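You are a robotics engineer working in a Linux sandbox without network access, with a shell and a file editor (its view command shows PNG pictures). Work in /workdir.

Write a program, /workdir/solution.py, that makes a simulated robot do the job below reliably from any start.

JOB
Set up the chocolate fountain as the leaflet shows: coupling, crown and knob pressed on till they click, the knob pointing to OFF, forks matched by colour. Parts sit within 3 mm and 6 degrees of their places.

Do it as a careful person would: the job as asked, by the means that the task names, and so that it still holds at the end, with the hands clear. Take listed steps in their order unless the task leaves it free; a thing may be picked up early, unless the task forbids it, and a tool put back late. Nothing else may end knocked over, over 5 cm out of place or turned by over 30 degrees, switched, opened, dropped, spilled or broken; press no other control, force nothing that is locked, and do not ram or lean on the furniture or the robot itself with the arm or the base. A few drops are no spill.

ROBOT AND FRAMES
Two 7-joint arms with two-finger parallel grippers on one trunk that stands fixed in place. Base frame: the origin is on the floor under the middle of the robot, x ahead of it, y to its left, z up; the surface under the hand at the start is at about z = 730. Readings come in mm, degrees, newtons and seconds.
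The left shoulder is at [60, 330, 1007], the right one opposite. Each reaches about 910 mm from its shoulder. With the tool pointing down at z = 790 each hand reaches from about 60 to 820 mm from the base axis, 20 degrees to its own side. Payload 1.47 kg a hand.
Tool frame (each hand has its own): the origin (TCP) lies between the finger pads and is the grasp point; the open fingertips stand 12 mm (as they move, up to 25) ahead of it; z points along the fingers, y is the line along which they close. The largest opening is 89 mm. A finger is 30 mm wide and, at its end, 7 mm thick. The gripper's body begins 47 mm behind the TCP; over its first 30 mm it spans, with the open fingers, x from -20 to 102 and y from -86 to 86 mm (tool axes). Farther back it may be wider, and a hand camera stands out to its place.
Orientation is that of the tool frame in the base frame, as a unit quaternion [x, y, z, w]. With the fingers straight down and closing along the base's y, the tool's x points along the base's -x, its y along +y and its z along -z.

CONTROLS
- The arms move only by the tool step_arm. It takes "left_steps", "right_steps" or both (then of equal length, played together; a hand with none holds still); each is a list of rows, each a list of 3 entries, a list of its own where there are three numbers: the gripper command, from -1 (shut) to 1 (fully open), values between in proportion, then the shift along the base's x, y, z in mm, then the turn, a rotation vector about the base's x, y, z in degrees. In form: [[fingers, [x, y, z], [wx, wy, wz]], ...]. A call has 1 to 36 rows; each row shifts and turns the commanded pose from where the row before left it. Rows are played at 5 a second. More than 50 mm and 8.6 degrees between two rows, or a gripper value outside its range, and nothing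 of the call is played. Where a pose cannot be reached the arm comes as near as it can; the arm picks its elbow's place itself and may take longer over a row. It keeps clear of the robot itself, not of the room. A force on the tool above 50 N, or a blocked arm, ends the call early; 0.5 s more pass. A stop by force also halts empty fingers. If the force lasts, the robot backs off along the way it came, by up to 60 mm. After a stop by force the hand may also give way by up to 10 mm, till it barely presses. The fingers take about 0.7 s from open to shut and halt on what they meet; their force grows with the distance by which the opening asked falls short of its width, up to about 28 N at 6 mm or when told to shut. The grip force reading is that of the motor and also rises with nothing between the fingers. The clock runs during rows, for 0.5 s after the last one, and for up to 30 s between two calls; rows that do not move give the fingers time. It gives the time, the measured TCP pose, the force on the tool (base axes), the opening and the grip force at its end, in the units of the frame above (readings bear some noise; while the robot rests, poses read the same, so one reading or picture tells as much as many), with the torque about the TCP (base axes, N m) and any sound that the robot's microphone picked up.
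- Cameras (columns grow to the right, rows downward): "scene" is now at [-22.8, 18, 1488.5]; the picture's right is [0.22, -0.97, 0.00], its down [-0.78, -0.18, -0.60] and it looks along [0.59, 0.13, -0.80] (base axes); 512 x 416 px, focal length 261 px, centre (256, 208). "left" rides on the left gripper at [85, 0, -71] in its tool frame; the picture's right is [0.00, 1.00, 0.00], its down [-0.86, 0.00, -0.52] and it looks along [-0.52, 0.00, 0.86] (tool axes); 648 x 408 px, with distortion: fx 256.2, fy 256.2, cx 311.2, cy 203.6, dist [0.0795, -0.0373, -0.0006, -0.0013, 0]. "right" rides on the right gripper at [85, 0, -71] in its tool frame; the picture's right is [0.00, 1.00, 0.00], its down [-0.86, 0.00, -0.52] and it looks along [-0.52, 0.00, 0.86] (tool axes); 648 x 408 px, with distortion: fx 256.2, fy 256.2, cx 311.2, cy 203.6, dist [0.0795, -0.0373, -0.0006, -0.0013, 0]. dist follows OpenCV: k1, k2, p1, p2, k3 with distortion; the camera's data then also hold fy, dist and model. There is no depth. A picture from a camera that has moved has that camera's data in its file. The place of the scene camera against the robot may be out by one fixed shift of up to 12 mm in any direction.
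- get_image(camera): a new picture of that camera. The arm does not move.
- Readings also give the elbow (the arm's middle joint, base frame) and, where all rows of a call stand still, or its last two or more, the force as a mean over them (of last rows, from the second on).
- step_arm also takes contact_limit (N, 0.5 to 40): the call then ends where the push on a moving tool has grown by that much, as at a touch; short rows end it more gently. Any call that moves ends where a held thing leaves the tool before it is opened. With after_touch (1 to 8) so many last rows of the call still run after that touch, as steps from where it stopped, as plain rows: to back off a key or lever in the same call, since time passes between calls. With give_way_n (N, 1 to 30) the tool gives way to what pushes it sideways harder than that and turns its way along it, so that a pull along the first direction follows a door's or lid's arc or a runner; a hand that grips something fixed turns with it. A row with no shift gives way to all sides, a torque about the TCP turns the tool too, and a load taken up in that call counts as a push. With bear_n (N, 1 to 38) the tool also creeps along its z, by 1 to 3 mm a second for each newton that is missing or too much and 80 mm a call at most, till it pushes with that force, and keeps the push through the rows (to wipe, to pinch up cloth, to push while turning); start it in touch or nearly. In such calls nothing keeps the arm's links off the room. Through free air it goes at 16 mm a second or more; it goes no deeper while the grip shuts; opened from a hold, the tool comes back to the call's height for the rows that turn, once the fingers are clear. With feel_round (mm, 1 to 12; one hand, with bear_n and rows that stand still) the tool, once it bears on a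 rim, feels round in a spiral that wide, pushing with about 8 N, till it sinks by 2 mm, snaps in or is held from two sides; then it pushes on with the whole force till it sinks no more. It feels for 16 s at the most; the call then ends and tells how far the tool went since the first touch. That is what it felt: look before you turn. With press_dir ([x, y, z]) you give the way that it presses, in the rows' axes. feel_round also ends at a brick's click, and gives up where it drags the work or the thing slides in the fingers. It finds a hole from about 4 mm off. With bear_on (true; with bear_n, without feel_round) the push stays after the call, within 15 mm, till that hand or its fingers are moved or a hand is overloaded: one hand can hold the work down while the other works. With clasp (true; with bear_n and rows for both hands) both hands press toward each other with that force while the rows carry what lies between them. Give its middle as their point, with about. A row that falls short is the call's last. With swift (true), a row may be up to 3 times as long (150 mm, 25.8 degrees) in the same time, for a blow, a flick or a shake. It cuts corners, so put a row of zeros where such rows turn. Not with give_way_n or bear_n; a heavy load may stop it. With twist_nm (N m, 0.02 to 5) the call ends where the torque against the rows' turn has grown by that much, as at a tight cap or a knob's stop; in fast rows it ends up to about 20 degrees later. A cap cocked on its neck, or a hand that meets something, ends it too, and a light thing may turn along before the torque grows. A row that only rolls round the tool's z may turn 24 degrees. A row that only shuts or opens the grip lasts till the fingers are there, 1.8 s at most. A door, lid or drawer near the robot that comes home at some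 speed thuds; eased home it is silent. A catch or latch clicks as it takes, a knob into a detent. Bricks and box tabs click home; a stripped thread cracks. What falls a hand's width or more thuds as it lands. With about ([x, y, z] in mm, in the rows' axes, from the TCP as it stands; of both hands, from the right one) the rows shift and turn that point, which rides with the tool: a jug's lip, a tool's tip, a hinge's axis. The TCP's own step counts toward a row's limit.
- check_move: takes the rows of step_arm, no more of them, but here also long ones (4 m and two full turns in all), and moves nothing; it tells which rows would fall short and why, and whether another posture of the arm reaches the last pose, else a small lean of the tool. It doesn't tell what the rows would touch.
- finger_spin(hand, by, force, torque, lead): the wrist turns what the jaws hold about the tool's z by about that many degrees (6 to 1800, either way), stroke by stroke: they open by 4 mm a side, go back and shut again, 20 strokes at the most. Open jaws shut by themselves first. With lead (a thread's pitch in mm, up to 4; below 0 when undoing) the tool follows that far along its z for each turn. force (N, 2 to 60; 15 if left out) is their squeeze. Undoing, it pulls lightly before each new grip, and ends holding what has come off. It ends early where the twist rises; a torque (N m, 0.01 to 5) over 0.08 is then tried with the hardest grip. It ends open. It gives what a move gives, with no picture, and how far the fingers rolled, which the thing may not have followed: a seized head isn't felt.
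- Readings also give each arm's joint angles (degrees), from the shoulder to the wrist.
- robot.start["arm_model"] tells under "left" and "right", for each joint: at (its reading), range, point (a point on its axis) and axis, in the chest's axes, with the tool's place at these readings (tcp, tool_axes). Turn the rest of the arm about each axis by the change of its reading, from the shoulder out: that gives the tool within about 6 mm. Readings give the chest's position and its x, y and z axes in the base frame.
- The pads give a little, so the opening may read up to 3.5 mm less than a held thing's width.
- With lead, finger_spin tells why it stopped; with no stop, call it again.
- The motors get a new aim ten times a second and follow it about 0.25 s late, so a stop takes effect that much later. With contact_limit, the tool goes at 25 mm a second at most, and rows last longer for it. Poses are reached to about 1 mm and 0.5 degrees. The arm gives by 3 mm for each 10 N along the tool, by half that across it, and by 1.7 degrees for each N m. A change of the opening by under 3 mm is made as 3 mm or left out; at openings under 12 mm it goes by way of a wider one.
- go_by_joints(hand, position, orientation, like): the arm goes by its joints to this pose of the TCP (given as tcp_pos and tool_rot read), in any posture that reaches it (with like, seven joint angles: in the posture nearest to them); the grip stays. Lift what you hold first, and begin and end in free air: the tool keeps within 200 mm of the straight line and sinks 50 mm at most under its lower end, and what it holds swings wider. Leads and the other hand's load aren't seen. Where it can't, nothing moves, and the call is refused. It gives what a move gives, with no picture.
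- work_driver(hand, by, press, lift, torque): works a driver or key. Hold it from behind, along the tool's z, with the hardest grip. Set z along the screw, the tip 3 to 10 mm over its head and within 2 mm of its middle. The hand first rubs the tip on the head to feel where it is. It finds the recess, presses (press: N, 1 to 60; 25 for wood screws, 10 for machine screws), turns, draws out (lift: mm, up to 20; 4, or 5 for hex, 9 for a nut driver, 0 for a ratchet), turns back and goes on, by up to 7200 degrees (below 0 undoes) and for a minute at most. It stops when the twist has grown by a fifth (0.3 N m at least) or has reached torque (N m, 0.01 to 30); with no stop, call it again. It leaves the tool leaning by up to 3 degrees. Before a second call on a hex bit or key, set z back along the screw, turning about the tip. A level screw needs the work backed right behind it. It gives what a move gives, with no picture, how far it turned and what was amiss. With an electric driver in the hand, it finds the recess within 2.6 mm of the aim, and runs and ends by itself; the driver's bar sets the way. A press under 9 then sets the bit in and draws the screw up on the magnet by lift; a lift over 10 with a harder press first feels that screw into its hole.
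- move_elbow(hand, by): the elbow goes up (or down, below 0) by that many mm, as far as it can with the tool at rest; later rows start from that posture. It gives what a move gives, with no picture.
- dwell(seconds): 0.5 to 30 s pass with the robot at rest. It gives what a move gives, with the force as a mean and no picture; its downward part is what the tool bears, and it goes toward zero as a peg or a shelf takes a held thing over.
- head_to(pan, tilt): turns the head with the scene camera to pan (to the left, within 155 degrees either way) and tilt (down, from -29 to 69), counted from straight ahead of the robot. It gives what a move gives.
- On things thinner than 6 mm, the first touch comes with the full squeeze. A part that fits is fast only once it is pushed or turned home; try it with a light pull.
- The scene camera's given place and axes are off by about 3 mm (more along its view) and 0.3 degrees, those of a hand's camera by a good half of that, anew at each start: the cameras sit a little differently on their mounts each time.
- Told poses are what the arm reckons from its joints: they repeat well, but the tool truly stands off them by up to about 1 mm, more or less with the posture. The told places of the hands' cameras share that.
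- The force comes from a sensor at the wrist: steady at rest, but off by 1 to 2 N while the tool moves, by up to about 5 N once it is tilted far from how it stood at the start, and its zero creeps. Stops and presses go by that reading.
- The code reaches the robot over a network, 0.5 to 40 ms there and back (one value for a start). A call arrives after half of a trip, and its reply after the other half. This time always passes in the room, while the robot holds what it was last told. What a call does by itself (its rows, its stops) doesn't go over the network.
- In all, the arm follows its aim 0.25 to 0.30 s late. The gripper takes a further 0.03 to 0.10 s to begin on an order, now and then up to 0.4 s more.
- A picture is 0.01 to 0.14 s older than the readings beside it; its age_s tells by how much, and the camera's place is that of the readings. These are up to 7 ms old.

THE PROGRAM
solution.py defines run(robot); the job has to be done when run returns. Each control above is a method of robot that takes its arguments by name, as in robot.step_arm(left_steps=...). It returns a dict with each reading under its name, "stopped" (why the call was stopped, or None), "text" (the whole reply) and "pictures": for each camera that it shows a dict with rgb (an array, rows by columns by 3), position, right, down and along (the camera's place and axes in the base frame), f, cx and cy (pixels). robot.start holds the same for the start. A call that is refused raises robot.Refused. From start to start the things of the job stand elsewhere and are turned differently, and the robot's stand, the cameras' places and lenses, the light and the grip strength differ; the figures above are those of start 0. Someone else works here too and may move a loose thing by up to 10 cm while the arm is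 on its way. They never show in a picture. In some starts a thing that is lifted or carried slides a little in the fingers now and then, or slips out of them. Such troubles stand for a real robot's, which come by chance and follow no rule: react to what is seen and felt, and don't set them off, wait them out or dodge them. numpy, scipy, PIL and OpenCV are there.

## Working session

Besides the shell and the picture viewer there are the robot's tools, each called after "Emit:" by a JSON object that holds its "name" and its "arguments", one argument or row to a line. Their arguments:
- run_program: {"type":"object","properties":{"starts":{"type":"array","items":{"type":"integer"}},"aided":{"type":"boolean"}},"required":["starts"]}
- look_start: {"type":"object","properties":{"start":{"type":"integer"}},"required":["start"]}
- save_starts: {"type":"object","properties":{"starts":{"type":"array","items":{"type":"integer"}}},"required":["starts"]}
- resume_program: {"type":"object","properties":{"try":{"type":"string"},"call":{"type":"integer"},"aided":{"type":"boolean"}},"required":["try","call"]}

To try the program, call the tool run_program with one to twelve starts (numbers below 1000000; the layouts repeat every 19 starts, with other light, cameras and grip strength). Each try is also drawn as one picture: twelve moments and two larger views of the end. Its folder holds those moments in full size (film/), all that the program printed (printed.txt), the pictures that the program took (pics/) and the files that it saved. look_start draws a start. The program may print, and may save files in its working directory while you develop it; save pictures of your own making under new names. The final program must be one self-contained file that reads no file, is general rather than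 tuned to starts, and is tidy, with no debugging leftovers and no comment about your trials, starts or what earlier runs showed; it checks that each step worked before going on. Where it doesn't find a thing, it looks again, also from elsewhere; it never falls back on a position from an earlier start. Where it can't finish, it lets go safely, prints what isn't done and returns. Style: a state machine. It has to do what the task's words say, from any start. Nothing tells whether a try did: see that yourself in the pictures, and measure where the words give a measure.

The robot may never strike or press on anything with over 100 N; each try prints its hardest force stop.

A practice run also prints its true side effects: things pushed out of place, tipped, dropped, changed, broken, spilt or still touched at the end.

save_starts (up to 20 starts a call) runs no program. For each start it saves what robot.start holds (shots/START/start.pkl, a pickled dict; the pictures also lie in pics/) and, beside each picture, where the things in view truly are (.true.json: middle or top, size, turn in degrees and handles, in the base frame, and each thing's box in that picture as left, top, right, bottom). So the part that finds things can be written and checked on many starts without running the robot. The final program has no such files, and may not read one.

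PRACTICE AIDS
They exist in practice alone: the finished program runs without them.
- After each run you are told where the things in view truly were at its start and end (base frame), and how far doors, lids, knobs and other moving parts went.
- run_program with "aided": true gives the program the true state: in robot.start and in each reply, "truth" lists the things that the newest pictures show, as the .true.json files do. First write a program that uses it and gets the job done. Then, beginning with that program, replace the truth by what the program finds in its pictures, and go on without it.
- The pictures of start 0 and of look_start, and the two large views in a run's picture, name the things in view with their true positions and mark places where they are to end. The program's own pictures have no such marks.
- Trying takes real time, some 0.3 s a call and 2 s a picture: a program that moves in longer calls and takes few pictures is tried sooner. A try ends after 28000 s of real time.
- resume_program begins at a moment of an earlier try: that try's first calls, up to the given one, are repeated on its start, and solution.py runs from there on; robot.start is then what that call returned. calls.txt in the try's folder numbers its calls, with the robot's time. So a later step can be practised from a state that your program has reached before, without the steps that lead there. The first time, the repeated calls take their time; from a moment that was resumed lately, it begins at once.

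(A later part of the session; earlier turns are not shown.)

```bash
cd /workdir && cat src/d_arm.py
```

```text
# ---------------------------------------------------------------- the arms

OPEN = 89.0
STILL = (np.zeros(3), np.zeros(3))
CAMERA_DOWN = 31.0               # the lean at which the hand camera looks straight down


class StepFailed(Exception):
    """A step didn't go as planned."""


class OutOfReach(StepFailed):
    """The arm has no way to where it should go."""


def tool_axes(azimuth, lean):
    """Fingers down with the camera toward the azimuth, then leaning that way."""
    return yaw(azimuth) @ pitch(-lean) @ np.diag([1.0, -1.0, -1.0])


def looking_at(place, azimuth, lean, distance, offset=(0, 0)):
    """The tool's pose for a picture of a place from this distance, with the camera moved ahead and aside."""
    R = tool_axes(azimuth, lean)
    return Pose(place + R @ (pitch(-CAMERA_DOWN) @ [*offset, -distance] - CAMERA), R)


def balls(*groups):
    """Rows of x, y, z and radius, mirrored across the tool's y."""
    half = np.vstack([np.c_[centres, np.full(len(centres), radius)] for centres, radius in groups])
    return np.unique(np.vstack([half, half * [1, -1, 1, 1]]) + 0.0, axis=0)


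def finger_balls(opening):
    gap, tip = opening / 2, fingertip(opening)
    return balls((corners([-11.5, -4, 4, 11.5], [gap + 3.6], tip - np.array([3.6, 11, 21, 33])), 3.6),
                 (corners([-4, 4], [gap + 7.5], tip - np.array([12, 24, 36])), 5.5),
                 (corners([-8, 8], [gap + 10], [tip - 48]), 9),
                 (corners([0], [0.8 * gap + 30], [tip - 62]), 12), (corners([0], [0.6 * gap + 48], [tip - 77]), 12))


BODY = balls((corners([-10, 10], [0, 19, 38], [-58]), 12), (corners([-9, 9], [0, 32], [-80]), 21),
             (corners([-8, 8], [25], [-110]), 28), (corners([0], [10], [-145, -185]), 45),
             (corners([0], [0], [-245]), 65), (corners([-42], [6], [-92, -113]), 17),
             (np.array([[92, 0, -82]]), 21), (np.array([[70, 0, -98], [52, 0, -110]]), 11))


def part_balls(part):
    """Balls along a part's axis that wrap it, or rings of small ones if it is wide."""
    shape = part.shape
    if shape.radius > 30:
        rims = shape.rims[0]
        return np.c_[rims, np.full(len(rims), 2.0)][::5]
    levels = np.linspace(0, shape.height, int(shape.height / 12) + 2)
    ring = np.array([yaw(a)[0] for a in range(0, 360, 45)]) * shape.radius
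    return np.array([[*point[:2], level, 2.0] for level in levels for point in ring])


def loaded_balls(part, held, opening):
    """The balls of the fingers and of the part that they hold, in the tool's frame."""
    carried = part_balls(part)
    return np.vstack([finger_balls(opening), np.c_[held(carried[:, :3]), carried[:, 3]]])


def placed_balls(poses, rows):
    centres = np.array([pose(rows[:, :3]) for pose in poses])
    return centres, np.broadcast_to(rows[:, 3], centres.shape[:2])


def clearance(centres, radii, things, floor=TABLE):
    """For each row of balls, the least gap to the floor and the things, up to 30 mm."""
    gaps = np.minimum(centres[..., 2] - radii - floor, 30)
    low, high = centres.min((0, 1)), centres.max((0, 1))
    for shape, pose in things:
        middle = pose(shape.middle)
        if np.linalg.norm(np.clip(middle, low, high) - middle) > shape.reach + radii.max() + 30:
            continue
        near = np.linalg.norm(centres - middle, axis=-1) < shape.reach + radii + 30
        if near.any():
            gaps[near] = np.minimum(gaps[near], shape.distance(pose.local(centres[near])) - radii[near])
    return gaps.min(-1)


def free_to_open(pose, way, things):
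    """The first pose along a way from this one in which the fingers have room at any opening."""
    poses = [pose.shifted(way * by) for by in range(0, 200, 8)]
    fingers = np.vstack([finger_balls(opening) for opening in (0, 30, 60, OPEN)])
    return poses[np.argmax(clearance(*placed_balls(poses, fingers), things) > 10)]


def between(start, end, shares):
    rotation = Rotation.from_matrix(end.R @ start.R.T).as_rotvec()
    turns = Rotation.from_rotvec(np.outer(shares, rotation)).as_matrix()
    return [Pose(start.p + share * (end.p - start.p), R @ start.R) for share, R in zip(shares, turns)]


def steps_along(waypoints):
    """Poses at most 25 mm and 6 degrees apart on the straight ways between waypoints."""
    poses = [waypoints[0]]
    for start, end in zip(waypoints, waypoints[1:]):
        count = int(max(np.linalg.norm(end.p - start.p) / 25, degrees_apart(start, end) / 6)) + 1
        poses += between(start, end, np.arange(1, count + 1) / count)
    return poses


def degrees_apart(a, b):
    return np.degrees(np.arccos(np.clip((np.trace(a.R.T @ b.R) - 1) / 2, -1, 1)))


def rows_between(start, end, shares):
    spin = Rotation.from_matrix(end.R @ start.R.T).as_rotvec(degrees=True)
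    return [((end.p - start.p) * share, spin * share) for share in shares]


class Chain:
    """The joints of an arm, which follow the tool by the least change. Methods take a stack of postures."""

    def __init__(self, model, chest, tool):
        self.at, self.limits, self.tool = np.array(model["at"]), np.array(model["range"]), tool
        self.points, self.axes = chest(model["point"]), unit(model["axis"]) @ chest.R.T

    def forward(self, postures):
        """The joints' points and axes, and the tool's place and axes."""
        spins = (postures - self.at)[..., None] * self.axes
        turns = Rotation.from_rotvec(spins.reshape(-1, 3), degrees=True).as_matrix().reshape(-1, 7, 3, 3)
        R, shift, points, axes = np.tile(np.eye(3), (len(postures), 1, 1)), 0.0, [], []
        for k in range(7):
            points.append(R @ self.points[k] + shift)
            axes.append(R @ self.axes[k])
            R = R @ turns[:, k]
            shift = points[k] - R @ self.points[k]
        return np.stack(points, 1), np.stack(axes, 1), R @ self.tool.p + shift, R @ self.tool.R

    def change(self, postures, pose):
        """The least change of the joints that takes the tool toward a pose."""
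        points, axes, p, R = self.forward(postures)
        gain = np.concatenate([np.cross(axes, p[:, None] - points) / 1000, axes], -1)
        miss = np.hstack([(pose.p - p) / 1000, Rotation.from_matrix(pose.R @ R.transpose(0, 2, 1)).as_rotvec()])
        pull = np.linalg.solve(gain.transpose(0, 2, 1) @ gain + 2e-5 * np.eye(6), miss[..., None])
        return np.clip(np.degrees(gain @ pull)[..., 0], -40, 40)

    def postures_at(self, pose):
        """A spread of the postures that put the tool at a pose."""
        postures = np.random.default_rng(0).uniform(*(0.8 * self.limits.T), (400, 7))
        for _ in range(40):
            change = self.change(postures, pose)
            postures = (postures + change + 170) % 360 - 170
        margins = np.abs(postures[..., None] - self.limits).min((1, 2))
        margins *= (np.abs(change).max(1) < 0.1) & (np.clip(postures, *self.limits.T) == postures).all(1)
        return postures[peaks(margins, postures, 18, 60)]

    def effort(self, postures, waypoints, things):
        """For each posture, a cost of following the waypoints from it; infinite where that can't be done."""
        track = [postures]
        for pose in steps_along(waypoints):
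            track.append(track[-1] + self.change(track[-1], pose))
        track = np.array(track)
        speed = np.abs(np.diff(track, axis=0)).max((0, 2))
        margin = np.minimum(track - self.limits[:, 0], self.limits[:, 1] - track).min((0, 2))
        joints = self.forward(track.reshape(-1, 7))[0]
        elbow, wrist = joints[:, 3], joints[:, 5]
        forearm = elbow[:, None] + np.linspace(0, 1, 5)[:, None] * (wrist - elbow)[:, None]
        room = clearance(forearm, np.full(forearm.shape[:2], 60.0), things).reshape(len(track), -1).min(0)
        height = (elbow[:, 2] - self.points[0, 2]).reshape(len(track), -1).min(0)
        inward = np.hypot(elbow[:, 0], elbow[:, 1]).reshape(len(track), -1).min(0)
        cost = (4 * ramp(margin, 30, 4) ** 2 + 10 * ramp(speed, 12, 35) + 4 * ramp(room, 30, 5)
                + 2 * ramp(height, 120, -60) + 4 * ramp(inward, 240, 140))
        return np.where((margin > 4) & (speed < 35) & (room > 5), cost, np.inf)


class Arm:
    """One arm with its hand and camera."""

    LONGEST, WRIST_BACK, WRIST_ASIDE = 649.0, 247.0, 76.0
    SWING_HEIGHT = 980.0

    def __init__(self, robot, side):
        self.robot, self.side, self.reply = robot, side, robot.start
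        chest = Pose(robot.start["chest position"], np.array(robot.start["chest axes"]).T)
        self.chain = Chain(robot.start["arm_model"][side], chest, self.pose)
        self.shoulder = self.chain.points[0]
        self.home = looking_at(np.array([520, 1.45 * self.shoulder[1], TABLE]), 0, CAMERA_DOWN, 430)
        self.home_postures = self.chain.postures_at(self.home)
        self.other_arm = np.array([self.shoulder, self.wrists([self.home])[0][0], self.home.p]) * [1, -1, 1]
        self.calibration, self.asked, self.clicked = Calibration(), OPEN, False
        self.shunned = []        # poses that it has failed to reach

    def reading(self, name):
        return np.array(self.reply[f"{self.side}_{name}"], float)

    @property
    def pose(self):
        return Pose(self.reading("tcp_pos"), Rotation.from_quat(self.reading("tool_rot")).as_matrix())

    @property
    def posture(self):
        return self.reading("joint angles")

    @property
    def opening(self):
        return float(self.reading("opening"))

    def wrists(self, poses):
        """For each pose of the tool, where the wrist is and how far the last joint is from its middle."""
        toward = np.array([pose.local(self.shoulder) for pose in poses])
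        aside = self.WRIST_ASIDE * unit(toward * [1, 1, 0]) - self.WRIST_BACK * UP
        return np.array([pose(w) for pose, w in zip(poses, aside)]), np.degrees(np.arctan2(toward[:, 1], -toward[:, 0]))

    def strain(self, poses):
        """For each pose, a cost that grows toward the limits of the arm and is infinite past them."""
        wrists, roll = self.wrists(poses)
        spare = self.LONGEST - np.linalg.norm(wrists - self.shoulder, axis=1)
        bend = np.array([angle_between(w - self.shoulder, pose.axis) for pose, w in zip(poses, wrists)])
        hands = np.array([wrists, [pose.p for pose in poses]])
        apart = np.linalg.norm(hands[:, :, None] - self.other_arm, axis=-1).min((0, 2))
        cost = (roll / 100) ** 4 + 3 * (ramp(spare, 70, 10) ** 2 + ramp(spare, 360, 430) + ramp(bend, 110, 135)
                                        + ramp(apart, 300, 230))
        for shunned in self.shunned:
            cost += [4 * (np.linalg.norm(pose.p - shunned.p) < 100 and degrees_apart(pose, shunned) < 25) for pose in poses]
        return np.where((spare > 10) & (spare < 430) & (np.abs(roll) < 150) & (bend < 135) & (apart > 230), cost, np.inf)

    def effort(self, waypoints, things):
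        """What it costs the joints, as they stand, to follow these waypoints."""
        return self.chain.effort(self.posture[None], waypoints, things)[0]

    def body_balls(self, poses):
        """The balls of the hand's body and of the forearm."""
        centres, radii = placed_balls(poses, BODY)
        wrists = self.wrists(poses)[0]
        forearm = wrists[:, None] + unit(self.shoulder - wrists)[:, None] * np.array([0, 80, 160])[:, None]
        return np.hstack([centres, forearm]), np.hstack([radii, np.full(forearm.shape[:2], 60.0)])

    def room(self, poses, things, extra):
        """For each pose, the least gap between the things and the arm with some more balls on the tool."""
        return np.minimum(clearance(*self.body_balls(poses), things), clearance(*placed_balls(poses, extra), things))

    def roomiest(self, poses, costs, things, extra, gap):
        """The cost and the pose of the cheapest of these poses that is in reach and clear of the things."""
        costs = costs + self.strain(poses) + np.where(self.room(poses, things, extra) > gap, 0, np.inf)
        return costs.min(), poses[costs.argmin()]

    def viewpoint(self, place, distance, offset, things):
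        """The cost and the pose of the best view of a place from above, some way off it."""
        options = corners([0, -30, 30, -60, 60], [CAMERA_DOWN, 15, 0, 45], [0, 30, 60, 100, 150])
        bearing = heading(place - self.shoulder)
        poses = [looking_at(place, bearing + by, lean, distance + more, offset) for by, lean, more in options]
        costs = np.abs(options - [0, CAMERA_DOWN, 0]) @ [1 / 60, 1 / 30, 1 / 40]
        return self.roomiest(poses, costs, things, finger_balls(OPEN), 20)

    def steps(self, rows):
        fingers = self.asked / (OPEN / 2) - 1
        return {f"{self.side}_steps": [[fingers, [*map(float, shift)], [*map(float, spin)]] for shift, spin in rows]}

    def play(self, rows, **options):
        """Plays shifts and turns of the tool; tells whether all of them were played."""
        for first in range(0, len(rows), 36):
            self.reply = self.robot.step_arm(**self.steps(rows[first:first + 36]), **options)
            self.clicked |= bool(re.search(r"^heard.*(snap|click)", self.reply["text"], re.MULTILINE))
            if self.reply["stopped"]:
                return False
        return True

    def grip(self, opening):
        self.asked = opening
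        self.play([STILL] * 2)

    def try_move(self, goal, pace=48.0):
        """Goes straight to a pose, easing in and out; tells whether it came to rest there."""
        start = self.pose
        count = int(1.45 * max(np.linalg.norm(goal.p - start.p) / pace, degrees_apart(start, goal) / 8.2)) + 1
        shares = 1 - 0.4 * np.cos(2 * np.pi * (np.arange(count) + 0.5) / count)
        if not self.play([*rows_between(start, goal, shares / shares.sum()), STILL]):
            raise StepFailed(self.reply["stopped"])
        return np.linalg.norm(self.pose.p - goal.p) < 6 and degrees_apart(self.pose, goal) < 3

    def move(self, goal, pace=48.0):
        if not self.try_move(goal, pace):
            raise StepFailed(f"the {self.side} arm fell short of its pose")

    def rise(self, height, pace=48.0):
        if self.pose.p[2] < height - 2:
            self.try_move(self.pose.shifted(UP * (height - self.pose.p[2])), pace)

    def feel(self, goal, force, pace):
        """Goes slowly toward a pose till the push grows by the force; tells whether it got there."""
        start, self.clicked = self.pose, False
        count = int(max(np.linalg.norm(goal.p - start.p) / pace, degrees_apart(start, goal) / 2)) + 1
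        played = self.play(rows_between(start, goal, [1 / count] * count), contact_limit=force)
        given = self.pose.p - goal.p
        if played and np.linalg.norm(given) > 2:
            self.play([(given / 2, np.zeros(3))] * 2)
        return played and np.linalg.norm(given) <= 2

    def swing_home(self, then, things):
        """Goes home by the joints, through free air, into a posture that suits the waypoints after it."""
        way, orientation = [self.home, *then], Rotation.from_matrix(self.home.R).as_quat().tolist()
        costs = self.chain.effort(self.home_postures, way, things)
        order = np.argsort(costs + np.abs(self.home_postures - self.posture).max(1) / 150)
        for k in order[:min(np.isfinite(costs).sum(), 8)]:
            with suppress(self.robot.Refused):
                self.reply = self.robot.go_by_joints(hand=self.side, position=self.home.p.tolist(),
                                                     orientation=orientation, like=self.home_postures[k].tolist())
                if self.effort(way, things) < costs[k] + 2:
                    return

    def level_path(self, start, end):
        """The middle pose and the poses of a path on which the last joint turns the way that it can."""
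        options = []
        for about in (0, 180):
            middle = between(start, end, [0.5])[0]
            middle = middle.turned(yaw(about), middle.p)
            path = between(start, middle, np.linspace(0, 1, 12)) + between(middle, end, np.linspace(0, 1, 12))
            options.append((np.abs(self.wrists(path)[1]).max() + about / 18, [middle] if about else [], path))
        return min(options, key=lambda option: option[0])[1:]

    def route(self, start, goal, things, extra):
        """Waypoints from one pose to another that pass over the things as low as is safe."""
        near = np.linalg.norm((start.p - goal.p)[:2]) < 80
        gap = np.clip(self.room([start, goal], things, extra).min() - 2, 5, 20) if near else 20
        for height in min(start.p[2], goal.p[2]) + np.arange(0, 450, 15):
            first, last = (pose.shifted(UP * max(height - pose.p[2], 0)) for pose in (start, goal))
            vias, path = self.level_path(first, last)
            if self.room(path, things, extra).min() >= gap:
                break
        return [start, first, *vias, last, goal]

    def from_home(self, waypoints, things, extra):
        """The way from home along these waypoints, and what it costs in the best posture."""
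        way = [*self.route(self.home, waypoints[0], things, extra), *waypoints[1:]]
        return way, self.chain.effort(self.home_postures, way, things).min()

    def follow(self, waypoints, pace=48.0):
        """Goes along waypoints as far as it can; tells whether it reached the last."""
        return all(self.try_move(end, pace) for start, end in zip(waypoints, waypoints[1:])
                   if np.linalg.norm(end.p - start.p) > 0.01 or degrees_apart(start, end) > 0.01)

    def confirm(self, waypoints):
        """Asks the robot whether the arm, as it stands, can go along these waypoints."""
        rows = [rows_between(start, end, [1])[0] for start, end in zip([self.pose, *waypoints], waypoints)]
        if "fall short" in self.robot.check_move(**self.steps(rows))["text"]:
            self.shunned += [waypoints[0], waypoints[-1]]
            raise OutOfReach(f"the {self.side} arm can't take it all the way")

    def go_home(self, things, extra, then):
        """Goes home and there takes a posture that suits the waypoints after it."""
        if np.isinf(self.effort(self.route(self.pose, self.home, things, extra), things)):
            self.rise(self.home.p[2])
        if not self.follow(self.route(self.pose, self.home, things, extra)):
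            self.rise(self.home.p[2])
        if self.pose.p[2] > self.SWING_HEIGHT:
            self.swing_home(then, things)

    def travel(self, goal, things, extra, then, loaded):
        """Goes to a pose in a posture that also suits the waypoints after it; an empty hand may go by way of home."""
        route = self.route(self.pose, goal, things, extra)
        cost = self.effort([*route, *then], things)
        if cost > 2 and not loaded:
            anew, least = self.from_home([goal, *then], things, extra)
            if least + 2 < cost:
                self.go_home(things, extra, anew)
                route = self.route(self.pose, goal, things, extra)
                cost = self.effort([*route, *then], things)
        if not np.isfinite(cost) or not self.follow(route, 32 if loaded else 48):
            self.shunned += [goal, *then[-1:]]
            raise OutOfReach(f"the {self.side} arm can't get there")

    def shot(self):
        return self.robot.get_image(camera=self.side)["pictures"][self.side], self.pose, self.opening

    def look(self):
        return Picture(*self.shot(), self.calibration)
```

```bash
cd /workdir && grep -n -i "crown" runs/017_start203/log.txt | head -5; awk '/^FIND crown/{f=1} f' runs/017_start203/log.txt | head -70 | cut -c1-260; cat dev/view.py; cat dev/replay.py
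```

```text
1:drops {'basin': 3, 'middle tier': 4, 'crown': 16, 'green fork': 12}
8:   knob [ 430 -211  739] t0; coupling [ 460 -167  751] t91; basin [613 340 760] t0; auger [ 601 -339  797] t0; tower [ 653 -435  793] t0; large tier [ 686 -189  754] t0; middle tier [ 553 -179  754] t0; small tier [ 518 -424  743] t0; crown [ 513 -308  749] t0; raspberries [647 487 759] t0; marshmallows [416 434 748] t0; green fork [729 286 801] t0; blue fork [729 398 801] t2; yellow fork [728 454 801] t0; red fork [728 342 801] t0
188:FIND crown [#308 p78 550s real 1211s]
189:   search crown 0.58 [ 512.9 -308.4  749.6] t0.0 err[0.9 0.6 0.6] tt0 1s
190:   recognise crown 0.58 [ 512.9 -308.4  749.6] t0.0 err[0.9 0.6 0.6] tt0 1s
FIND crown [#308 p78 550s real 1211s]
   search crown 0.58 [ 512.9 -308.4  749.6] t0.0 err[0.9 0.6 0.6] tt0 1s
   recognise crown 0.58 [ 512.9 -308.4  749.6] t0.0 err[0.9 0.6 0.6] tt0 1s
   [ 512.9 -308.4  749.6] t0.0 err[0.9 0.6 0.6] tt0 plan right c1.6 lean20 az15>12 short0.0
PICK crown [#312 p80 554s real 1221s]
    check_move every row is in reach
   #317 561s step r {'contact_limit': 6} p[ 513.8 -308.6  770.2] F[ 0.6 -0.1 -0.1] o56.9 j[-79, 49, 72, 139, -90, 34, 46] 
   [ 512. -309.  749.] t0.2 err[ 0.  0. -0.] tt0 open 43.3 held [-9.1  0.  19.2] [ 19.6   0.3 -53.8]
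CARRY crown [#319 p81 564s real 1236s]
   INJECTED DROP of crown at [534.2 -83.1 876.1]
   #321 568s step r  p[537.8 -57.8 918.7] F[ 0.7 -0.4 -0.1] o52.6 j[-43, 40, 85, 119, -64, 54, 60] ['heard: thud']
>>> crown: injected drop
SEARCH crown [#323 p81 571s real 1248s]
   search crown 0.54 [ 530.2 -127.2  742.6] t9.7 err[ 0.2 -0.2 -6.4] tt180 4s
   [ 530.2 -127.2  742.6] t9.7 err[ 0.2 -0.2 -6.4] tt180
FIND crown [#331 p85 577s real 1266s]
   search crown 0.53 [ 529.9 -126.8  738.7] t0.0 err[ -0.1   0.2 -10.3] tt180 1s
   recognise crown 0.53 [ 529.9 -126.8  738.7] t0.0 err[ -0.1   0.2 -10.3] tt180 2s
   [ 529.9 -126.8  738.7] t0.0 err[ -0.1   0.2 -10.3] tt180 plan right c5.9 lean10 az30>27 short0.0
PICK crown [#335 p87 585s real 1279s]
    check_move every row is in reach
   #340 593s step r {'contact_limit': 6} p[ 535.6 -123.7  767.4] F[ 0.8 -0.2  0.1] o56.9 j[-38, 48, 63, 122, -67, 42, 37] 
   [ 530.1 -127.   739.2] t0.2 err[ 0.1  0.  -9.8] tt180 open 44.9 held [-11.2   0.   26.7] [  9.7  -0.3 -56.5]
CARRY crown [#342 p88 596s real 1294s]
   aim held [-9.7 -0.1 22. ] [ 15.1  -0.3 -55.3] [552.4  52.  959.9] t5.3 err[ 0.4 -0.  -5.1] tt179 base[593.8  72.5 731. ] -3.2 err[0.4 0.7]
   aim held [-9.7 -0.2 21.9] [ 15.4  -0.4 -55.2] [593.6  72.7 954.7] t0.7 err[ 0.6  0.7 -5.3] tt175 base[593.6  72.7 731.2] -3.2 err[0.1 1. ]
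SEAT crown [#347 p90 602s real 1309s]
   #349 608s step r {'contact_limit': 4.0} p[596.4  74.3 947.9] F[ 0.8 -0.3 -0.3] o44.9 j[-6, 48, 66, 82, -54, 65, 38] ['stopped in row 20 (right hand): TOUCH']
   left 2.5
   #350 610s step r {'contact_limit': 12} p[597.3  74.6 947.4] F[ 0.2 -0.7  0.3] o44.9 j[-5, 48, 65, 82, -53, 65, 39] ['stopped in row 8 (right hand): TOUCH']
   #351 613s step r {'contact_limit': 15} p[597.   74.3 947.2] F[-1.5 -2.2 12.7] o44.9 j[-5, 48, 65, 82, -53, 65, 38] 
   #353 616s step r {'contact_limit': 18} p[597.3  74.7 947.2] F[-1.7 -3.1 14.7] o44.9 j[-5, 48, 65, 82, -53, 64, 38] 
   #355 620s step r {'contact_limit': 21} p[597.1  74.8 947.1] F[-1.6 -3.2 16.2] o44.9 j[-5, 47, 64, 83, -53, 64, 39] 
   #357 624s step r {'contact_limit': 24} p[597.4  74.8 947. ] F[-2.  -2.9 15.9] o44.9 j[-5, 47, 64, 83, -52, 63, 39] 
CHECK crown [#360 p90 627s real 1395s]
   on_seat 0.52 off[ 0.5  0.9 -0.5] t0.8
   goal [593.7  72.5 921.8] t0.0 err[-0.3 -0.5 -6.2] tt179 clicked False State.PRESS [([919.0, 938.0], -6.0)]
PRESS crown [#362 p91 628s real 1398s]
   #365 636s step r {'contact_limit': 14} p[598.2  75.8 965.8] F[ 0.2 -0.4  1.2] o29.6 j[-4, 47, 65, 79, -50, 67, 33] ['stopped in row 17 (right hand): TOUCH']
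   #366 640s step r {'contact_limit': 22} p[598.4  78.  955.3] F[ 0.4  0.1 11.6] o27.7 j[-4, 47, 64, 80, -51, 65, 33] 
   #368 645s step r {'contact_limit': 30} p[600.3  76.  953.9] F[ 2.6 -0.9 13.4] o28.9 j[-4, 47, 63, 80, -51, 65, 33] 
   #370 649s step r {'contact_limit': 38} p[599.8  77.  954.4] F[ 1.1  0.  18.1] o28.9 j[-4, 47, 63, 80, -50, 64, 33] 
CHECK crown [#372 p91 651s real 1464s]
   on_seat 0.36 off[-0.2 -0.4 -0.7] t1.7
   goal [593.5  72.6 921.7] t0.0 err[-10.5 -23.4   4.7] tt130 clicked False State.PRESS [([890.0, 944.0], -14.0)]
PRESS crown [#374 p92 653s real 1470s]
   #377 661s step r {'contact_limit': 14} p[597.9  74.9 949.3] F[ 0.3 -0.2 -0.2] o29.6 j[-3, 46, 62, 81, -49, 64, 33] 
   #378 662s step r {'contact_limit': 22} p[598.3  75.5 947.4] F[ 0.2  0.3 -0.4] o29.6 j[-4, 47, 62, 80, -49, 64, 32] 
   #379 663s step r {'contact_limit': 30} p[598.5  75.1 946.3] F[0.4 0.3 2.9] o30.0 j[-4, 46, 62, 81, -50, 63, 33] 
   #380 664s step r {'contact_limit': 38} p[598.4  75.3 945.9] F[ 0.3 -1.5  7. ] o30.8 j[-4, 47, 63, 81, -51, 64, 34] 
CHECK crown [#382 p92 666s real 1501s]
   on_seat 0.42 off[ 0.7 -0.5  0.2] t2.3
   goal [593.5  72.6 921.7] t0.0 err[-27.5 -56.4  76.7] tt116 clicked False State.FIND [([819.0, 872.0], -18.0)]
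FIND raspberries [#384 p93 668s real 1505s]
   search raspberries 0.71 [646.3 486.9 758.4] t0.0 err[ 0.3 -0.1 -2.6] tt0 1s
   recognise raspberries 0.71 [646.3 486.9 758.4] t0.0 err[ 0.3 -0.1 -2.6] tt0 1s
   [646.3 486.9 758.4] t0.0 err[ 0.3 -0.1 -2.6] tt0 plan left c1.0 lean30 az-0>-3 short0.0
PICK raspberries [#390 p95 678s real 1520s]
    check_move every row is in reach
   #395 684s step l {'contact_limit': 6} p[644.9 487.  784. ] F[-0.6 -0.2  0.1] o66.7 j[-80, 65, 68, 113, -93, 36, 37] 
   [646.3 486.9 759.1] t0.3 err[ 0.3 -0.1 -1.9] tt0 open 54.2 held [-11.1  -0.   22.4] [ 28.5  -0.1 -49.7]
CARRY raspberries [#397 p96 687s real 1533s]
   aim held [-10.3   0.1  23. ] [ 27.7  -0.1 -50.2] [486.9 192.4 794.9] t0.8 err[ 0.9 -0.6 -2.1] tt0 base[593.4  71.5 731.1] -3.2 err[-0.  -0.2]
   aim held [-10.2   0.1  23.1] [ 27.3  -0.2 -50.4] [538.2 188.1 794.4] t0.5 err[ 1.2 -0.9 -2.6] tt1 base[593.9  71.3 730.3] -3.2 err[ 0.4 -0.4]
SEAT raspberries [#401 p98 693s real 1546s]
   #403 700s step l {'contact_limit': 4.0} p[536.9 187.6 783.2] F[-0.3  0.8  0.7] o54.2 j[-59, 55, 76, 136, -106, 48, 85] ['stopped in row 23 (left hand): TOUCH']
   left 0.3
CHECK raspberries [#405 p98 702s real 1566s]
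   on_seat 0.81 off[ 0.  -0.4  0.1] t0.9
   goal [538.4 187.7 757.9] t0.0 err[ 0.4 -0.3 -2.1] tt0 clicked False State.FIND [([739.0, 782.0], 40.0)]
from core import *
NAME={'knob':'control knob','coupling':'drive coupling','basin':'fountain basin','auger':'fountain auger','tower':'fountain tower','crown':'fountain crown','raspberries':'cup of raspberries','marshmallows':'cup of marshmallows'}
def P(x): return x and Pose(*x)
def rundir(r):
    return r if os.path.isdir(r) else sorted(glob.glob(f'/workdir/runs/{int(r.split("_")[0]):03d}_start{r.split("_")[1] if "_" in r else "*"}'))[0]
def get(r,n,cal=None):
    f=glob.glob(f'{rundir(r)}/p{n:03d}_*.pkl')[0]; d=pickle.load(open(f,'rb')); data=dict(d['data']); data['rgb']=cv2.imdecode(data['rgb'],1)
    pic=Picture(data,Pose(*d['tool']),d['opening'],cal or Calibration(*d['cal'])); pic.d=d; pic.name=os.path.basename(f)[:-4]; pic.truth=d['truth']; pic.data=data
    tb=Table(); tb.base=P(d['base']); tb.boards=[(s,P(b)) for s,b in zip((FORK_BOARD,TIER_BOARD),d['boards'])]
    for p,(n_,pose,placed,seat) in zip(tb.parts,d['parts']): p.pose,p.placed,p.seat=P(pose),placed,seat
    pic.table=tb; pic.part=next((p for p in tb.parts if p.name==d['part']),None); pic.held=P(d['held']); pic.goal=P(d['goal'])
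    return pic
def true_for(pic,part,near=None):
    T=[t for t in pic.truth or [] if t['name']==NAME.get(part.name,'fondue fork' if 'fork' in part.name else part.name)]
    return min(T,key=lambda t:np.linalg.norm(np.array(t['centre'])-(near if near is not None else 0)),default=None)
if __name__=='__main__':
    # view.py run mode cols n n n ...   mode: f(ull) p(lain full) c(rop with overlay) r(aw crop)
    r,mode,cols=sys.argv[1],sys.argv[2],int(sys.argv[3]); ims=[]
    for n in sys.argv[4:]:
        rr=r
        if ':' in n: rr,n=n.split(':')
        pic=get(rr,int(n)); part=pic.part; items=[]
        pose=pic.tool@pic.held if pic.held else part and part.pose
        if pose: items.append((part.shape,pose))
        if mode in 'fp':
            if pic.table.base: items.append((BASE,pic.table.base))
            ims.append(overlay(pic,items if mode=='f' else [],(0,0,648,408),1 if cols<3 else .7,label=pic.name))
        else:
            c=pic.project(pose(part.shape.middle)); rad=min(part.shape.reach*256/np.linalg.norm(pic.eye-pose(part.shape.middle))*1.3+14,200)
            ims.append(overlay(pic,items if mode=='c' else [],(c[0]-rad,c[1]-rad,c[0]+rad,c[1]+rad),160/rad,label=pic.name))
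    mont(ims,'/workdir/tmp/a.png',cols,1)
# puts the kinematic stand-in into a state of a real run
from tfake import *
import view
_h=open('/workdir/dev/hooks.py').read(); exec(_h[_h.index('def _snapshot'):_h.index('def _wrap')],G)
def at_call(r,call,n):
    "state from picture n, joints from moves.txt up to the call"
    d=view.rundir(r); k=int(d.split('start')[1])%19; rb=Fake(k); job=FJ(rb); job.rb=rb; pic=view.get(r,n); job.table=pic.table; job.log=[]; job.table.top[:]=layout(k).top
    for l in open(d+'/moves.txt'):
        m=re.match(r'\s*#(\d+) \d+s \w+ ([lr]).* j(\[[^]]*\])',l)
        if m and int(m[1])<=call: h='left' if m[2]=='l' else 'right'; rb.q[h]=np.array(eval(m[3]),float); job.arm=job.arms[h=='right']
    for a in job.arms: a.reply=rb.reply()
    job.begin(pic.part); job.held,job.goal=pic.held,pic.goal; job.true={p.name:p.pose for p in job.table.parts}
    return job,rb
def snap(r,name):
    d=view.rundir(r); s=pickle.load(open(glob.glob(f'{d}/s{name:03d}_*.pkl')[-1] if isinstance(name,int) else f'{d}/{name}.pkl','rb')); k=int(d.split('start')[1])%19
    rb=Fake(k,pickle.load(open(d+'/first.pkl','rb'))); job=FJ(rb); job.rb=rb; job.log=[]; state=G['_restore'](job,s)
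    for a,x in zip(job.arms,s['arms']): rb.q[a.side]=x[4]; rb.o[a.side]=x[5]
    for a in job.arms: a.reply=rb.reply()
    job.true={p.name:p.pose for p in job.table.parts}
    return job,rb,state
def explain():
    T=Arm.travel
    def travel(a,goal,things,extra,then,loaded):
        route=a.route(a.pose,goal,things,extra); way,least=a.from_home([goal,*then],things,extra)
        print(' travel',a.side,a.pose.p,'>',goal.p,f'az{heading(goal.R[:,0]):.0f} tilt{180-goal.tilt:.0f} q',a.posture.round(),why(a.chain,a.posture,[*route,*then],things),'| home',f'{least:.1f}')
        if not np.isfinite(least):
            for q in a.home_postures[::12]: print('     ',q.round(),why(a.chain,q,way,things))
        return T(a,goal,things,extra,then,loaded)
    Arm.travel=travel
```

```bash
cd /workdir && awk '/^FIND marsh/{f=1} f' runs/017_start200/log.txt | grep -v "^   #" | head -120 | cut -c1-260
```

```text
FIND marshmallows [#386 p97 676s real 1426s]
   search marshmallows 0.66 [376.  393.1 753. ] t15.0 err[ 1.   0.1 -4. ] tt16 2s
   recognise marshmallows 0.66 [376.  393.1 753. ] t15.0 err[ 1.   0.1 -4. ] tt16 2s
   [376.  393.1 753. ] t15.0 err[ 1.   0.1 -4. ] tt16 plan right c4.0 lean30 az85>59 short0.0
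PICK marshmallows [#396 p101 692s real 1453s]
    check_move every row is in reach
   [376.6 393.5 753.3] t15.0 err[ 1.6  0.5 -3.7] tt16 open 54.9 held [-11.8  -0.   22.8] [ 28.8   0.3 -49.5]
CARRY marshmallows [#403 p102 704s real 1467s]
   INJECTED DROP of marshmallows at [415.2 160.1 852.5]
>>> marshmallows: injected drop
SEARCH marshmallows [#408 p102 713s real 1478s]
   search marshmallows 0.46 [591.5  43.5 910.1] t90.5 err[ 9196.5 -8897.5 60889.1] tt15 3s
   [591.5  43.5 910.1] t90.5 err[ 9196.5 -8897.5 60889.1] tt15
FIND marshmallows [#421 p106 736s real 1512s]
   search marshmallows 0.21 [579.8  28.4 927.8] t145.0 err[ 9184.8 -8912.6 60906.8] tt15 1s
   search marshmallows 0.34 [567.3 -47.6 820.9] t60.5 err[ 9172.3 -8988.6 60799.9] tt15 3s
   recognise marshmallows 0.34 [567.3 -47.6 820.9] t60.5 err[ 9172.3 -8988.6 60799.9] tt15 5s
FIND marshmallows [#431 p110 753s real 1541s]
   search marshmallows 0.22 [544.4 -36.3 845.3] t78.7 err[ 9149.4 -8977.3 60824.3] tt15 1s
   search marshmallows 0.27 [530.8  -9.5 884.5] t76.5 err[ 9135.8 -8950.5 60863.5] tt15 2s
   recognise marshmallows 0.27 [530.8  -9.5 884.5] t76.5 err[ 9135.8 -8950.5 60863.5] tt15 4s
FIND marshmallows [#442 p114 772s real 1573s]
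   search marshmallows 0.23 [541.7 -22.9 850.8] t81.3 err[ 9146.7 -8963.9 60829.8] tt15 2s
   search marshmallows 0.22 [492.1  34.3 908.8] t88.7 err[ 9097.1 -8906.7 60887.8] tt15 3s
   recognise marshmallows 0.23 [541.7 -22.9 850.8] t81.3 err[ 9146.7 -8963.9 60829.8] tt15 5s
FIND marshmallows [#454 p118 787s real 1600s]
   search marshmallows 0.24 [519.3 -37.9 844.4] t76.4 err[ 9124.3 -8978.9 60823.4] tt15 2s
   search marshmallows 0.32 [471.6 -69.3 774.9] t83.4 err[ 9076.6 -9010.3 60753.9] tt15 3s
   recognise marshmallows 0.32 [471.6 -69.3 774.9] t83.4 err[ 9076.6 -9010.3 60753.9] tt15 5s
FIND marshmallows [#466 p122 812s real 1639s]
   search marshmallows 0.26 [494.6 -72.3 776. ] t86.6 err[ 9099.6 -9013.3 60755. ] tt15 2s
   search marshmallows 0.31 [524.3 -73.4 775.5] t86.5 err[ 9129.3 -9014.4 60754.5] tt15 2s
   recognise marshmallows 0.31 [524.3 -73.4 775.5] t86.5 err[ 9129.3 -9014.4 60754.5] tt15 5s
FIND marshmallows [#478 p126 839s real 1679s]
   search marshmallows 0.29 [517.7 -73.1 776.6] t87.2 err[ 9122.7 -9014.1 60755.6] tt15 2s
   search marshmallows 0.28 [564.8   9.1 922.1] t132.7 err[ 9169.8 -8931.9 60901.1] tt15 2s
   recognise marshmallows 0.30 [524.5 -73.3 776.4] t87.2 err[ 9129.5 -9014.3 60755.4] tt15 4s
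   [524.5 -73.3 776.4] t87.2 err[ 9129.5 -9014.3 60755.4] tt15 plan right c9.0 lean60 az-92>-4 short0.0
PICK marshmallows [#491 p130 864s real 1721s]
    check_move every row is in reach
>>> marshmallows: the grip is not as wide as the part
FIND marshmallows [#499 p131 883s real 1744s]
   search marshmallows 0.31 [519.8 -73.8 776.3] t87.3 err[ 9124.8 -9014.8 60755.3] tt15 2s
   search marshmallows 0.24 [572.7  -4.9 883.5] t80.5 err[ 9177.7 -8945.9 60862.5] tt15 2s
   recognise marshmallows 0.31 [519.8 -73.8 776.3] t87.3 err[ 9124.8 -9014.8 60755.3] tt15 4s
   [519.8 -73.8 776.3] t87.3 err[ 9124.8 -9014.8 60755.3] tt15 plan right c8.5 lean60 az-92>-5 short0.0
PICK marshmallows [#508 p135 894s real 1765s]
    check_move every row is in reach
>>> marshmallows: the grip is not as wide as the part
FIND marshmallows [#516 p136 914s real 1784s]
   search marshmallows 0.27 [495.4 -72.6 776.7] t87.6 err[ 9100.4 -9013.6 60755.7] tt15 2s
   search marshmallows 0.26 [562.    5.3 916. ] t103.1 err[ 9167.  -8935.7 60895. ] tt15 2s
   recognise marshmallows 0.27 [495.4 -72.6 776.7] t87.6 err[ 9100.4 -9013.6 60755.7] tt15 4s
>>> marshmallows: it isn't where it was
SEARCH marshmallows [#528 p140 936s real 1816s]
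   search marshmallows 0.49 [487.9 104.6 870.9] t48.2 err[ 9092.9 -8836.4 60849.9] tt15 3s
   [487.9 104.6 870.9] t48.2 err[ 9092.9 -8836.4 60849.9] tt15
FIND marshmallows [#538 p144 950s real 1839s]
   search marshmallows 0.29 [494.4 124.6 842.7] t80.3 err[ 9099.4 -8816.4 60821.7] tt15 2s
   search marshmallows 0.30 [542.1  53.  961.2] t122.3 err[ 9147.1 -8888.  60940.2] tt15 3s
   recognise marshmallows 0.30 [542.1  53.  961.2] t122.3 err[ 9147.1 -8888.  60940.2] tt15 5s
FIND marshmallows [#548 p148 963s real 1868s]
   search marshmallows 0.31 [538.4  58.6 942.7] t83.1 err[ 9143.4 -8882.4 60921.7] tt15 1s
   search marshmallows 0.42 [533.6 149.5 807.7] t88.9 err[ 9138.6 -8791.5 60786.7] tt15 4s
   recognise marshmallows 0.42 [533.6 149.5 807.7] t88.9 err[ 9138.6 -8791.5 60786.7] tt15 6s
FIND marshmallows [#558 p152 982s real 1899s]
   search marshmallows 0.30 [529.3 164.8 781.4] t105.4 err[ 9134.3 -8776.2 60760.4] tt15 1s
   search marshmallows 0.30 [460.1 138.3 789.9] t69.5 err[ 9065.1 -8802.7 60768.9] tt15 3s
   recognise marshmallows 0.30 [529.3 164.8 781.4] t105.4 err[ 9134.3 -8776.2 60760.4] tt15 5s
FIND marshmallows [#566 p156 998s real 1927s]
   search marshmallows 0.23 [530.5 152.9 797.6] t92.9 err[ 9135.5 -8788.1 60776.6] tt15 2s
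   search marshmallows 0.28 [475.  182.5 788.9] t95.6 err[ 9080.  -8758.5 60767.9] tt15 3s
   recognise marshmallows 0.28 [475.  182.5 788.9] t95.6 err[ 9080.  -8758.5 60767.9] tt15 5s
FIND marshmallows [#576 p160 1014s real 1952s]
   search marshmallows 0.32 [494.  179.5 794.2] t77.6 err[ 9099.  -8761.5 60773.2] tt15 2s
   search marshmallows 0.25 [502.  113.1 863.1] t79.4 err[ 9107.  -8827.9 60842.1] tt15 2s
   recognise marshmallows 0.32 [494.  179.5 794.2] t77.6 err[ 9099.  -8761.5 60773.2] tt15 4s
   [494.  179.5 794.2] t77.6 err[ 9099.  -8761.5 60773.2] tt15 plan left c3.5 lean50 az88>-16 short0.0
PICK marshmallows [#584 p164 1027s real 1973s]
    check_move every row is in reach
>>> marshmallows: it has moved
FIND marshmallows [#590 p165 1042s real 1989s]
   search marshmallows 0.23 [497.7 187.1 795.5] t57.2 err[ 9102.7 -8753.9 60774.5] tt15 2s
   search marshmallows 0.23 [558.6 110.2 903. ] t132.9 err[ 9163.6 -8830.8 60882. ] tt15 2s
   recognise marshmallows 0.31 [492.  180.1 791.8] t77.9 err[ 9097.  -8760.9 60770.8] tt15 4s
   [492.  180.1 791.8] t77.9 err[ 9097.  -8760.9 60770.8] tt15 plan left c3.5 lean50 az89>-15 short0.0
PICK marshmallows [#600 p169 1054s real 2011s]
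    check_move every row is in reach
>>> marshmallows: it has moved
FIND marshmallows [#604 p170 1066s real 2024s]
   search marshmallows 0.29 [492.3 179.7 789.8] t73.8 err[ 9097.3 -8761.3 60768.8] tt15 2s
   search marshmallows 0.29 [497.3 175.1 799.6] t76.2 err[ 9102.3 -8765.9 60778.6] tt15 2s
   recognise marshmallows 0.30 [491.6 179.9 792.9] t77.1 err[ 9096.6 -8761.1 60771.9] tt15 4s
>>> marshmallows: it isn't where it was
SEARCH marshmallows [#615 p174 1084s real 2052s]
   search marshmallows 0.31 [596.4 159.7 782.2] t82.5 err[ 9201.4 -8781.3 60761.2] tt15 4s
   [596.4 159.7 782.2] t82.5 err[ 9201.4 -8781.3 60761.2] tt15
FIND marshmallows [#625 p178 1093s real 2072s]
   search marshmallows 0.30 [589.3 183.3 775.1] t83.0 err[ 9194.3 -8757.7 60754.1] tt15 2s
   search marshmallows 0.32 [478.5 170.3 781.8] t77.1 err[ 9083.5 -8770.7 60760.8] tt15 2s
   recognise marshmallows 0.32 [478.5 170.3 781.8] t77.1 err[ 9083.5 -8770.7 60760.8] tt15 4s
FIND marshmallows [#637 p182 1114s real 2102s]
   search marshmallows 0.23 [478.8 181.1 791.7] t96.3 err[ 9083.8 -8759.9 60770.7] tt15 2s
   search marshmallows 0.30 [562.5 134.5 882.8] t106.2 err[ 9167.5 -8806.5 60861.8] tt15 2s
   recognise marshmallows 0.30 [562.5 134.5 882.8] t106.2 err[ 9167.5 -8806.5 60861.8] tt15 4s
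FIND marshmallows [#651 p186 1139s real 2139s]
   search marshmallows 0.28 [572.8 147.6 777.3] t89.3 err[ 9177.8 -8793.4 60756.3] tt15 2s
   search marshmallows 0.37 [488.4 172.1 798.8] t84.7 err[ 9093.4 -8768.9 60777.8] tt15 3s
   recognise marshmallows 0.37 [488.4 172.1 798.8] t84.7 err[ 9093.4 -8768.9 60777.8] tt15 5s
FIND marshmallows [#663 p190 1159s real 2167s]
   search marshmallows 0.25 [475.5 186.3 790.9] t94.9 err[ 9080.5 -8754.7 60769.9] tt15 2s
   search marshmallows 0.32 [466.4  77.1 831.5] t91.0 err[ 9071.4 -8863.9 60810.5] tt15 3s
   recognise marshmallows 0.32 [466.4  77.1 831.5] t91.0 err[ 9071.4 -8863.9 60810.5] tt15 4s
FIND marshmallows [#675 p194 1183s real 2201s]
   search marshmallows 0.24 [462.5  61.8 839.3] t87.5 err[ 9067.5 -8879.2 60818.3] tt15 1s
   search marshmallows 0.32 [466.4 174.5 799.8] t51.5 err[ 9071.4 -8766.5 60778.8] tt15 3s
   recognise marshmallows 0.32 [466.4 174.5 799.8] t51.5 err[ 9071.4 -8766.5 60778.8] tt15 4s
FIND marshmallows [#685 p198 1199s real 2228s]
   search marshmallows 0.26 [472.5 185.7 797.4] t57.5 err[ 9077.5 -8755.3 60776.4] tt15 1s
   search marshmallows 0.24 [472.9 184.2 799.8] t57.5 err[ 9077.9 -8756.8 60778.8] tt15 2s
```

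```bash
cd /workdir && awk '/^FIND yellow/{f=1} f' runs/017_start202/log.txt | grep -v "^   #" | head -90 | cut -c1-260
```

```text
FIND yellow fork [#522 p148 844s real 1797s]
   search yellow fork 0.59 [679.7 554.6 800.7] t3.1 err[ 0.7  0.6 -0.3] tt3 1s
   recognise yellow fork 0.59 [679.7 554.6 800.7] t3.1 err[ 0.7  0.6 -0.3] tt3 1s
   [679.7 554.6 800.7] t3.1 err[ 0.7  0.6 -0.3] tt3 plan left c0.5 lean30 az1>-18 short0.0
PICK yellow fork [#528 p150 853s real 1811s]
    check_move every row is in reach
   [680.1 554.4 800.9] t3.5 err[ 1.1  0.4 -0.1] tt3 open 12.2 held [-23.6   0.   42.7] [ 28.8  -0.1 -49.5]
CARRY yellow fork [#535 p151 864s real 1829s]
   INJECTED DROP of yellow fork at [634.7 324.2 891.9]
>>> yellow fork: injected drop
SEARCH yellow fork [#540 p151 872s real 1841s]
   search yellow fork 0.26 [600.9 312.5 737.3] t85.1 err[-16.1   0.5   2.3] tt88 2s
   [600.9 312.5 737.3] t85.1 err[-16.1   0.5   2.3] tt88
FIND yellow fork [#548 p155 880s real 1858s]
   search yellow fork 0.29 [604.  312.4 737.1] t84.9 err[-13.    0.4   2.1] tt88 3s
   search yellow fork 0.29 [604.8 312.3 737. ] t85.0 err[-12.2   0.3   2. ] tt88 2s
   recognise yellow fork 0.29 [604.3 312.4 737.1] t85.0 err[-12.7   0.4   2.1] tt88 5s
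>>> yellow fork: it isn't where it was
SEARCH yellow fork [#559 p159 896s real 1887s]
   search yellow fork 0.21 [656.  214.  763.8] t43.4 err[ 39.  -98.   28.8] tt88 2s
   [656.  214.  763.8] t43.4 err[ 39.  -98.   28.8] tt88
FIND yellow fork [#567 p163 904s real 1901s]
   search yellow fork 0.10 [654.1 236.4 817.6] t146.5 err[ 37.1 -75.6  82.6] tt88 1s
   search yellow fork 0.26 [604.4 312.3 736.4] t85.2 err[-12.6   0.3   1.4] tt88 2s
   recognise yellow fork 0.26 [604.4 312.3 736.4] t85.2 err[-12.6   0.3   1.4] tt88 4s
FIND yellow fork [#579 p167 918s real 1924s]
   search yellow fork 0.28 [604.1 312.5 736.2] t88.8 err[-12.9   0.5   1.2] tt88 2s
   search yellow fork 0.21 [601.6 310.8 748. ] t102.7 err[-15.4  -1.2  13. ] tt88 2s
   recognise yellow fork 0.30 [606.6 312.  737.4] t84.9 err[-10.4  -0.    2.4] tt88 5s
>>> yellow fork: it isn't where it was
SEARCH yellow fork [#590 p171 936s real 1951s]
   search yellow fork 0.21 [556.7 311.7 739.4] t76.4 err[-60.3  -0.3   4.4] tt88 2s
   [556.7 311.7 739.4] t76.4 err[-60.3  -0.3   4.4] tt88
FIND yellow fork [#598 p175 944s real 1966s]
   search yellow fork 0.20 [557.2 312.5 739.6] t93.6 err[-59.8   0.5   4.6] tt88 2s
   search yellow fork 0.27 [603.  312.  737.2] t84.8 err[-14.   -0.    2.2] tt88 1s
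   recognise yellow fork 0.27 [603.  312.  737.2] t84.8 err[-14.   -0.    2.2] tt88 3s
FIND yellow fork [#606 p179 953s real 1984s]
   search yellow fork 0.25 [604.3 312.2 737.6] t84.3 err[-12.7   0.2   2.6] tt88 2s
   search yellow fork 0.25 [604.5 312.2 737.4] t84.6 err[-12.5   0.2   2.4] tt88 2s
   recognise yellow fork 0.25 [604.5 312.2 737.4] t84.6 err[-12.5   0.2   2.4] tt88 4s
>>> yellow fork: it isn't where it was
SEARCH yellow fork [#617 p183 971s real 2012s]
   search yellow fork 0.19 [560.4 311.7 738.4] t75.9 err[-56.6  -0.3   3.4] tt88 3s
   [560.4 311.7 738.4] t75.9 err[-56.6  -0.3   3.4] tt88
FIND yellow fork [#625 p187 978s real 2028s]
   search yellow fork 0.18 [553.  311.6 735.7] t86.8 err[-64.   -0.4   0.7] tt88 2s
   search yellow fork 0.25 [602.5 312.2 738. ] t84.2 err[-14.5   0.2   3. ] tt88 2s
   recognise yellow fork 0.25 [602.5 312.2 738. ] t84.2 err[-14.5   0.2   3. ] tt88 4s
FIND yellow fork [#633 p191 987s real 2044s]
   search yellow fork 0.22 [598.8 312.8 737.3] t84.8 err[-18.2   0.8   2.3] tt88 2s
   search yellow fork 0.29 [606.  312.5 735.7] t88.1 err[-11.    0.5   0.7] tt88 2s
   recognise yellow fork 0.29 [606.  312.5 735.7] t88.1 err[-11.    0.5   0.7] tt88 4s
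>>> yellow fork: it isn't where it was
SEARCH yellow fork [#644 p195 1006s real 2069s]
   search yellow fork 0.20 [558.2 311.4 738.7] t78.1 err[-58.8  -0.6   3.7] tt88 2s
   [558.2 311.4 738.7] t78.1 err[-58.8  -0.6   3.7] tt88
FIND yellow fork [#652 p199 1013s real 2085s]
   search yellow fork 0.19 [555.2 314.7 738.4] t87.4 err[-61.8   2.7   3.4] tt88 2s
   search yellow fork 0.21 [596. 312. 737.] t84.0 err[-21.   0.   2.] tt88 1s
   recognise yellow fork 0.21 [596. 312. 737.] t84.0 err[-21.   0.   2.] tt88 4s
FIND yellow fork [#660 p203 1022s real 2102s]
   search yellow fork 0.30 [606.6 312.1 737.1] t85.2 err[-10.4   0.1   2.1] tt88 2s
   search yellow fork 0.30 [606.6 312.1 737.1] t85.2 err[-10.4   0.1   2.1] tt88 2s
   recognise yellow fork 0.30 [606.6 312.1 737.1] t85.2 err[-10.4   0.1   2.1] tt88 4s
>>> yellow fork: no grasp leads to its place
FIND yellow fork [#671 p207 1046s real 2139s]
   search yellow fork 0.32 [608.8 311.9 737.4] t84.8 err[-8.2 -0.1  2.4] tt88 2s
   search yellow fork 0.29 [606.5 312.1 737.7] t84.6 err[-10.5   0.1   2.7] tt88 2s
   recognise yellow fork 0.32 [608.8 311.9 737.4] t84.8 err[-8.2 -0.1  2.4] tt88 4s
>>> yellow fork: no grasp leads to its place
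FIND yellow fork [#682 p211 1067s real 2174s]
   search yellow fork 0.20 [597.  310.6 730.9] t84.9 err[-20.   -1.4  -4.1] tt88 2s
   search yellow fork 0.29 [606.  312.2 737.5] t84.7 err[-11.    0.2   2.5] tt88 2s
   recognise yellow fork 0.39 [614.5 311.5 736.9] t84.8 err[-2.5 -0.5  1.9] tt88 4s
>>> yellow fork: no grasp leads to its place
FIND yellow fork [#693 p215 1087s real 2207s]
   search yellow fork 0.30 [609.  312.4 736.4] t88.8 err[-8.   0.4  1.4] tt88 2s
   recognise yellow fork 0.44 [615.3 311.5 737.3] t84.8 err[-1.7 -0.5  2.3] tt88 2s
>>> yellow fork: no grasp leads to its place
FIND yellow fork [#704 p219 1106s real 2239s]
   search yellow fork 0.31 [606.2 312.7 735.7] t88.7 err[-10.8   0.7   0.7] tt88 2s
   recognise yellow fork 0.43 [615.4 311.4 736.7] t85.4 err[-1.6 -0.6  1.7] tt88 2s
>>> yellow fork: no grasp leads to its place
FIND yellow fork [#715 p223 1125s real 2270s]
   search yellow fork 0.30 [604.3 312.2 737.1] t84.8 err[-12.7   0.2   2.1] tt88 2s
   recognise yellow fork 0.46 [615.2 311.3 736.6] t85.5 err[-1.8 -0.7  1.6] tt88 2s
>>> yellow fork: no grasp leads to its place
FIND yellow fork [#726 p227 1144s real 2301s]
   search yellow fork 0.30 [604.6 312.6 735.9] t89.0 err[-12.4   0.6   0.9] tt88 2s
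```

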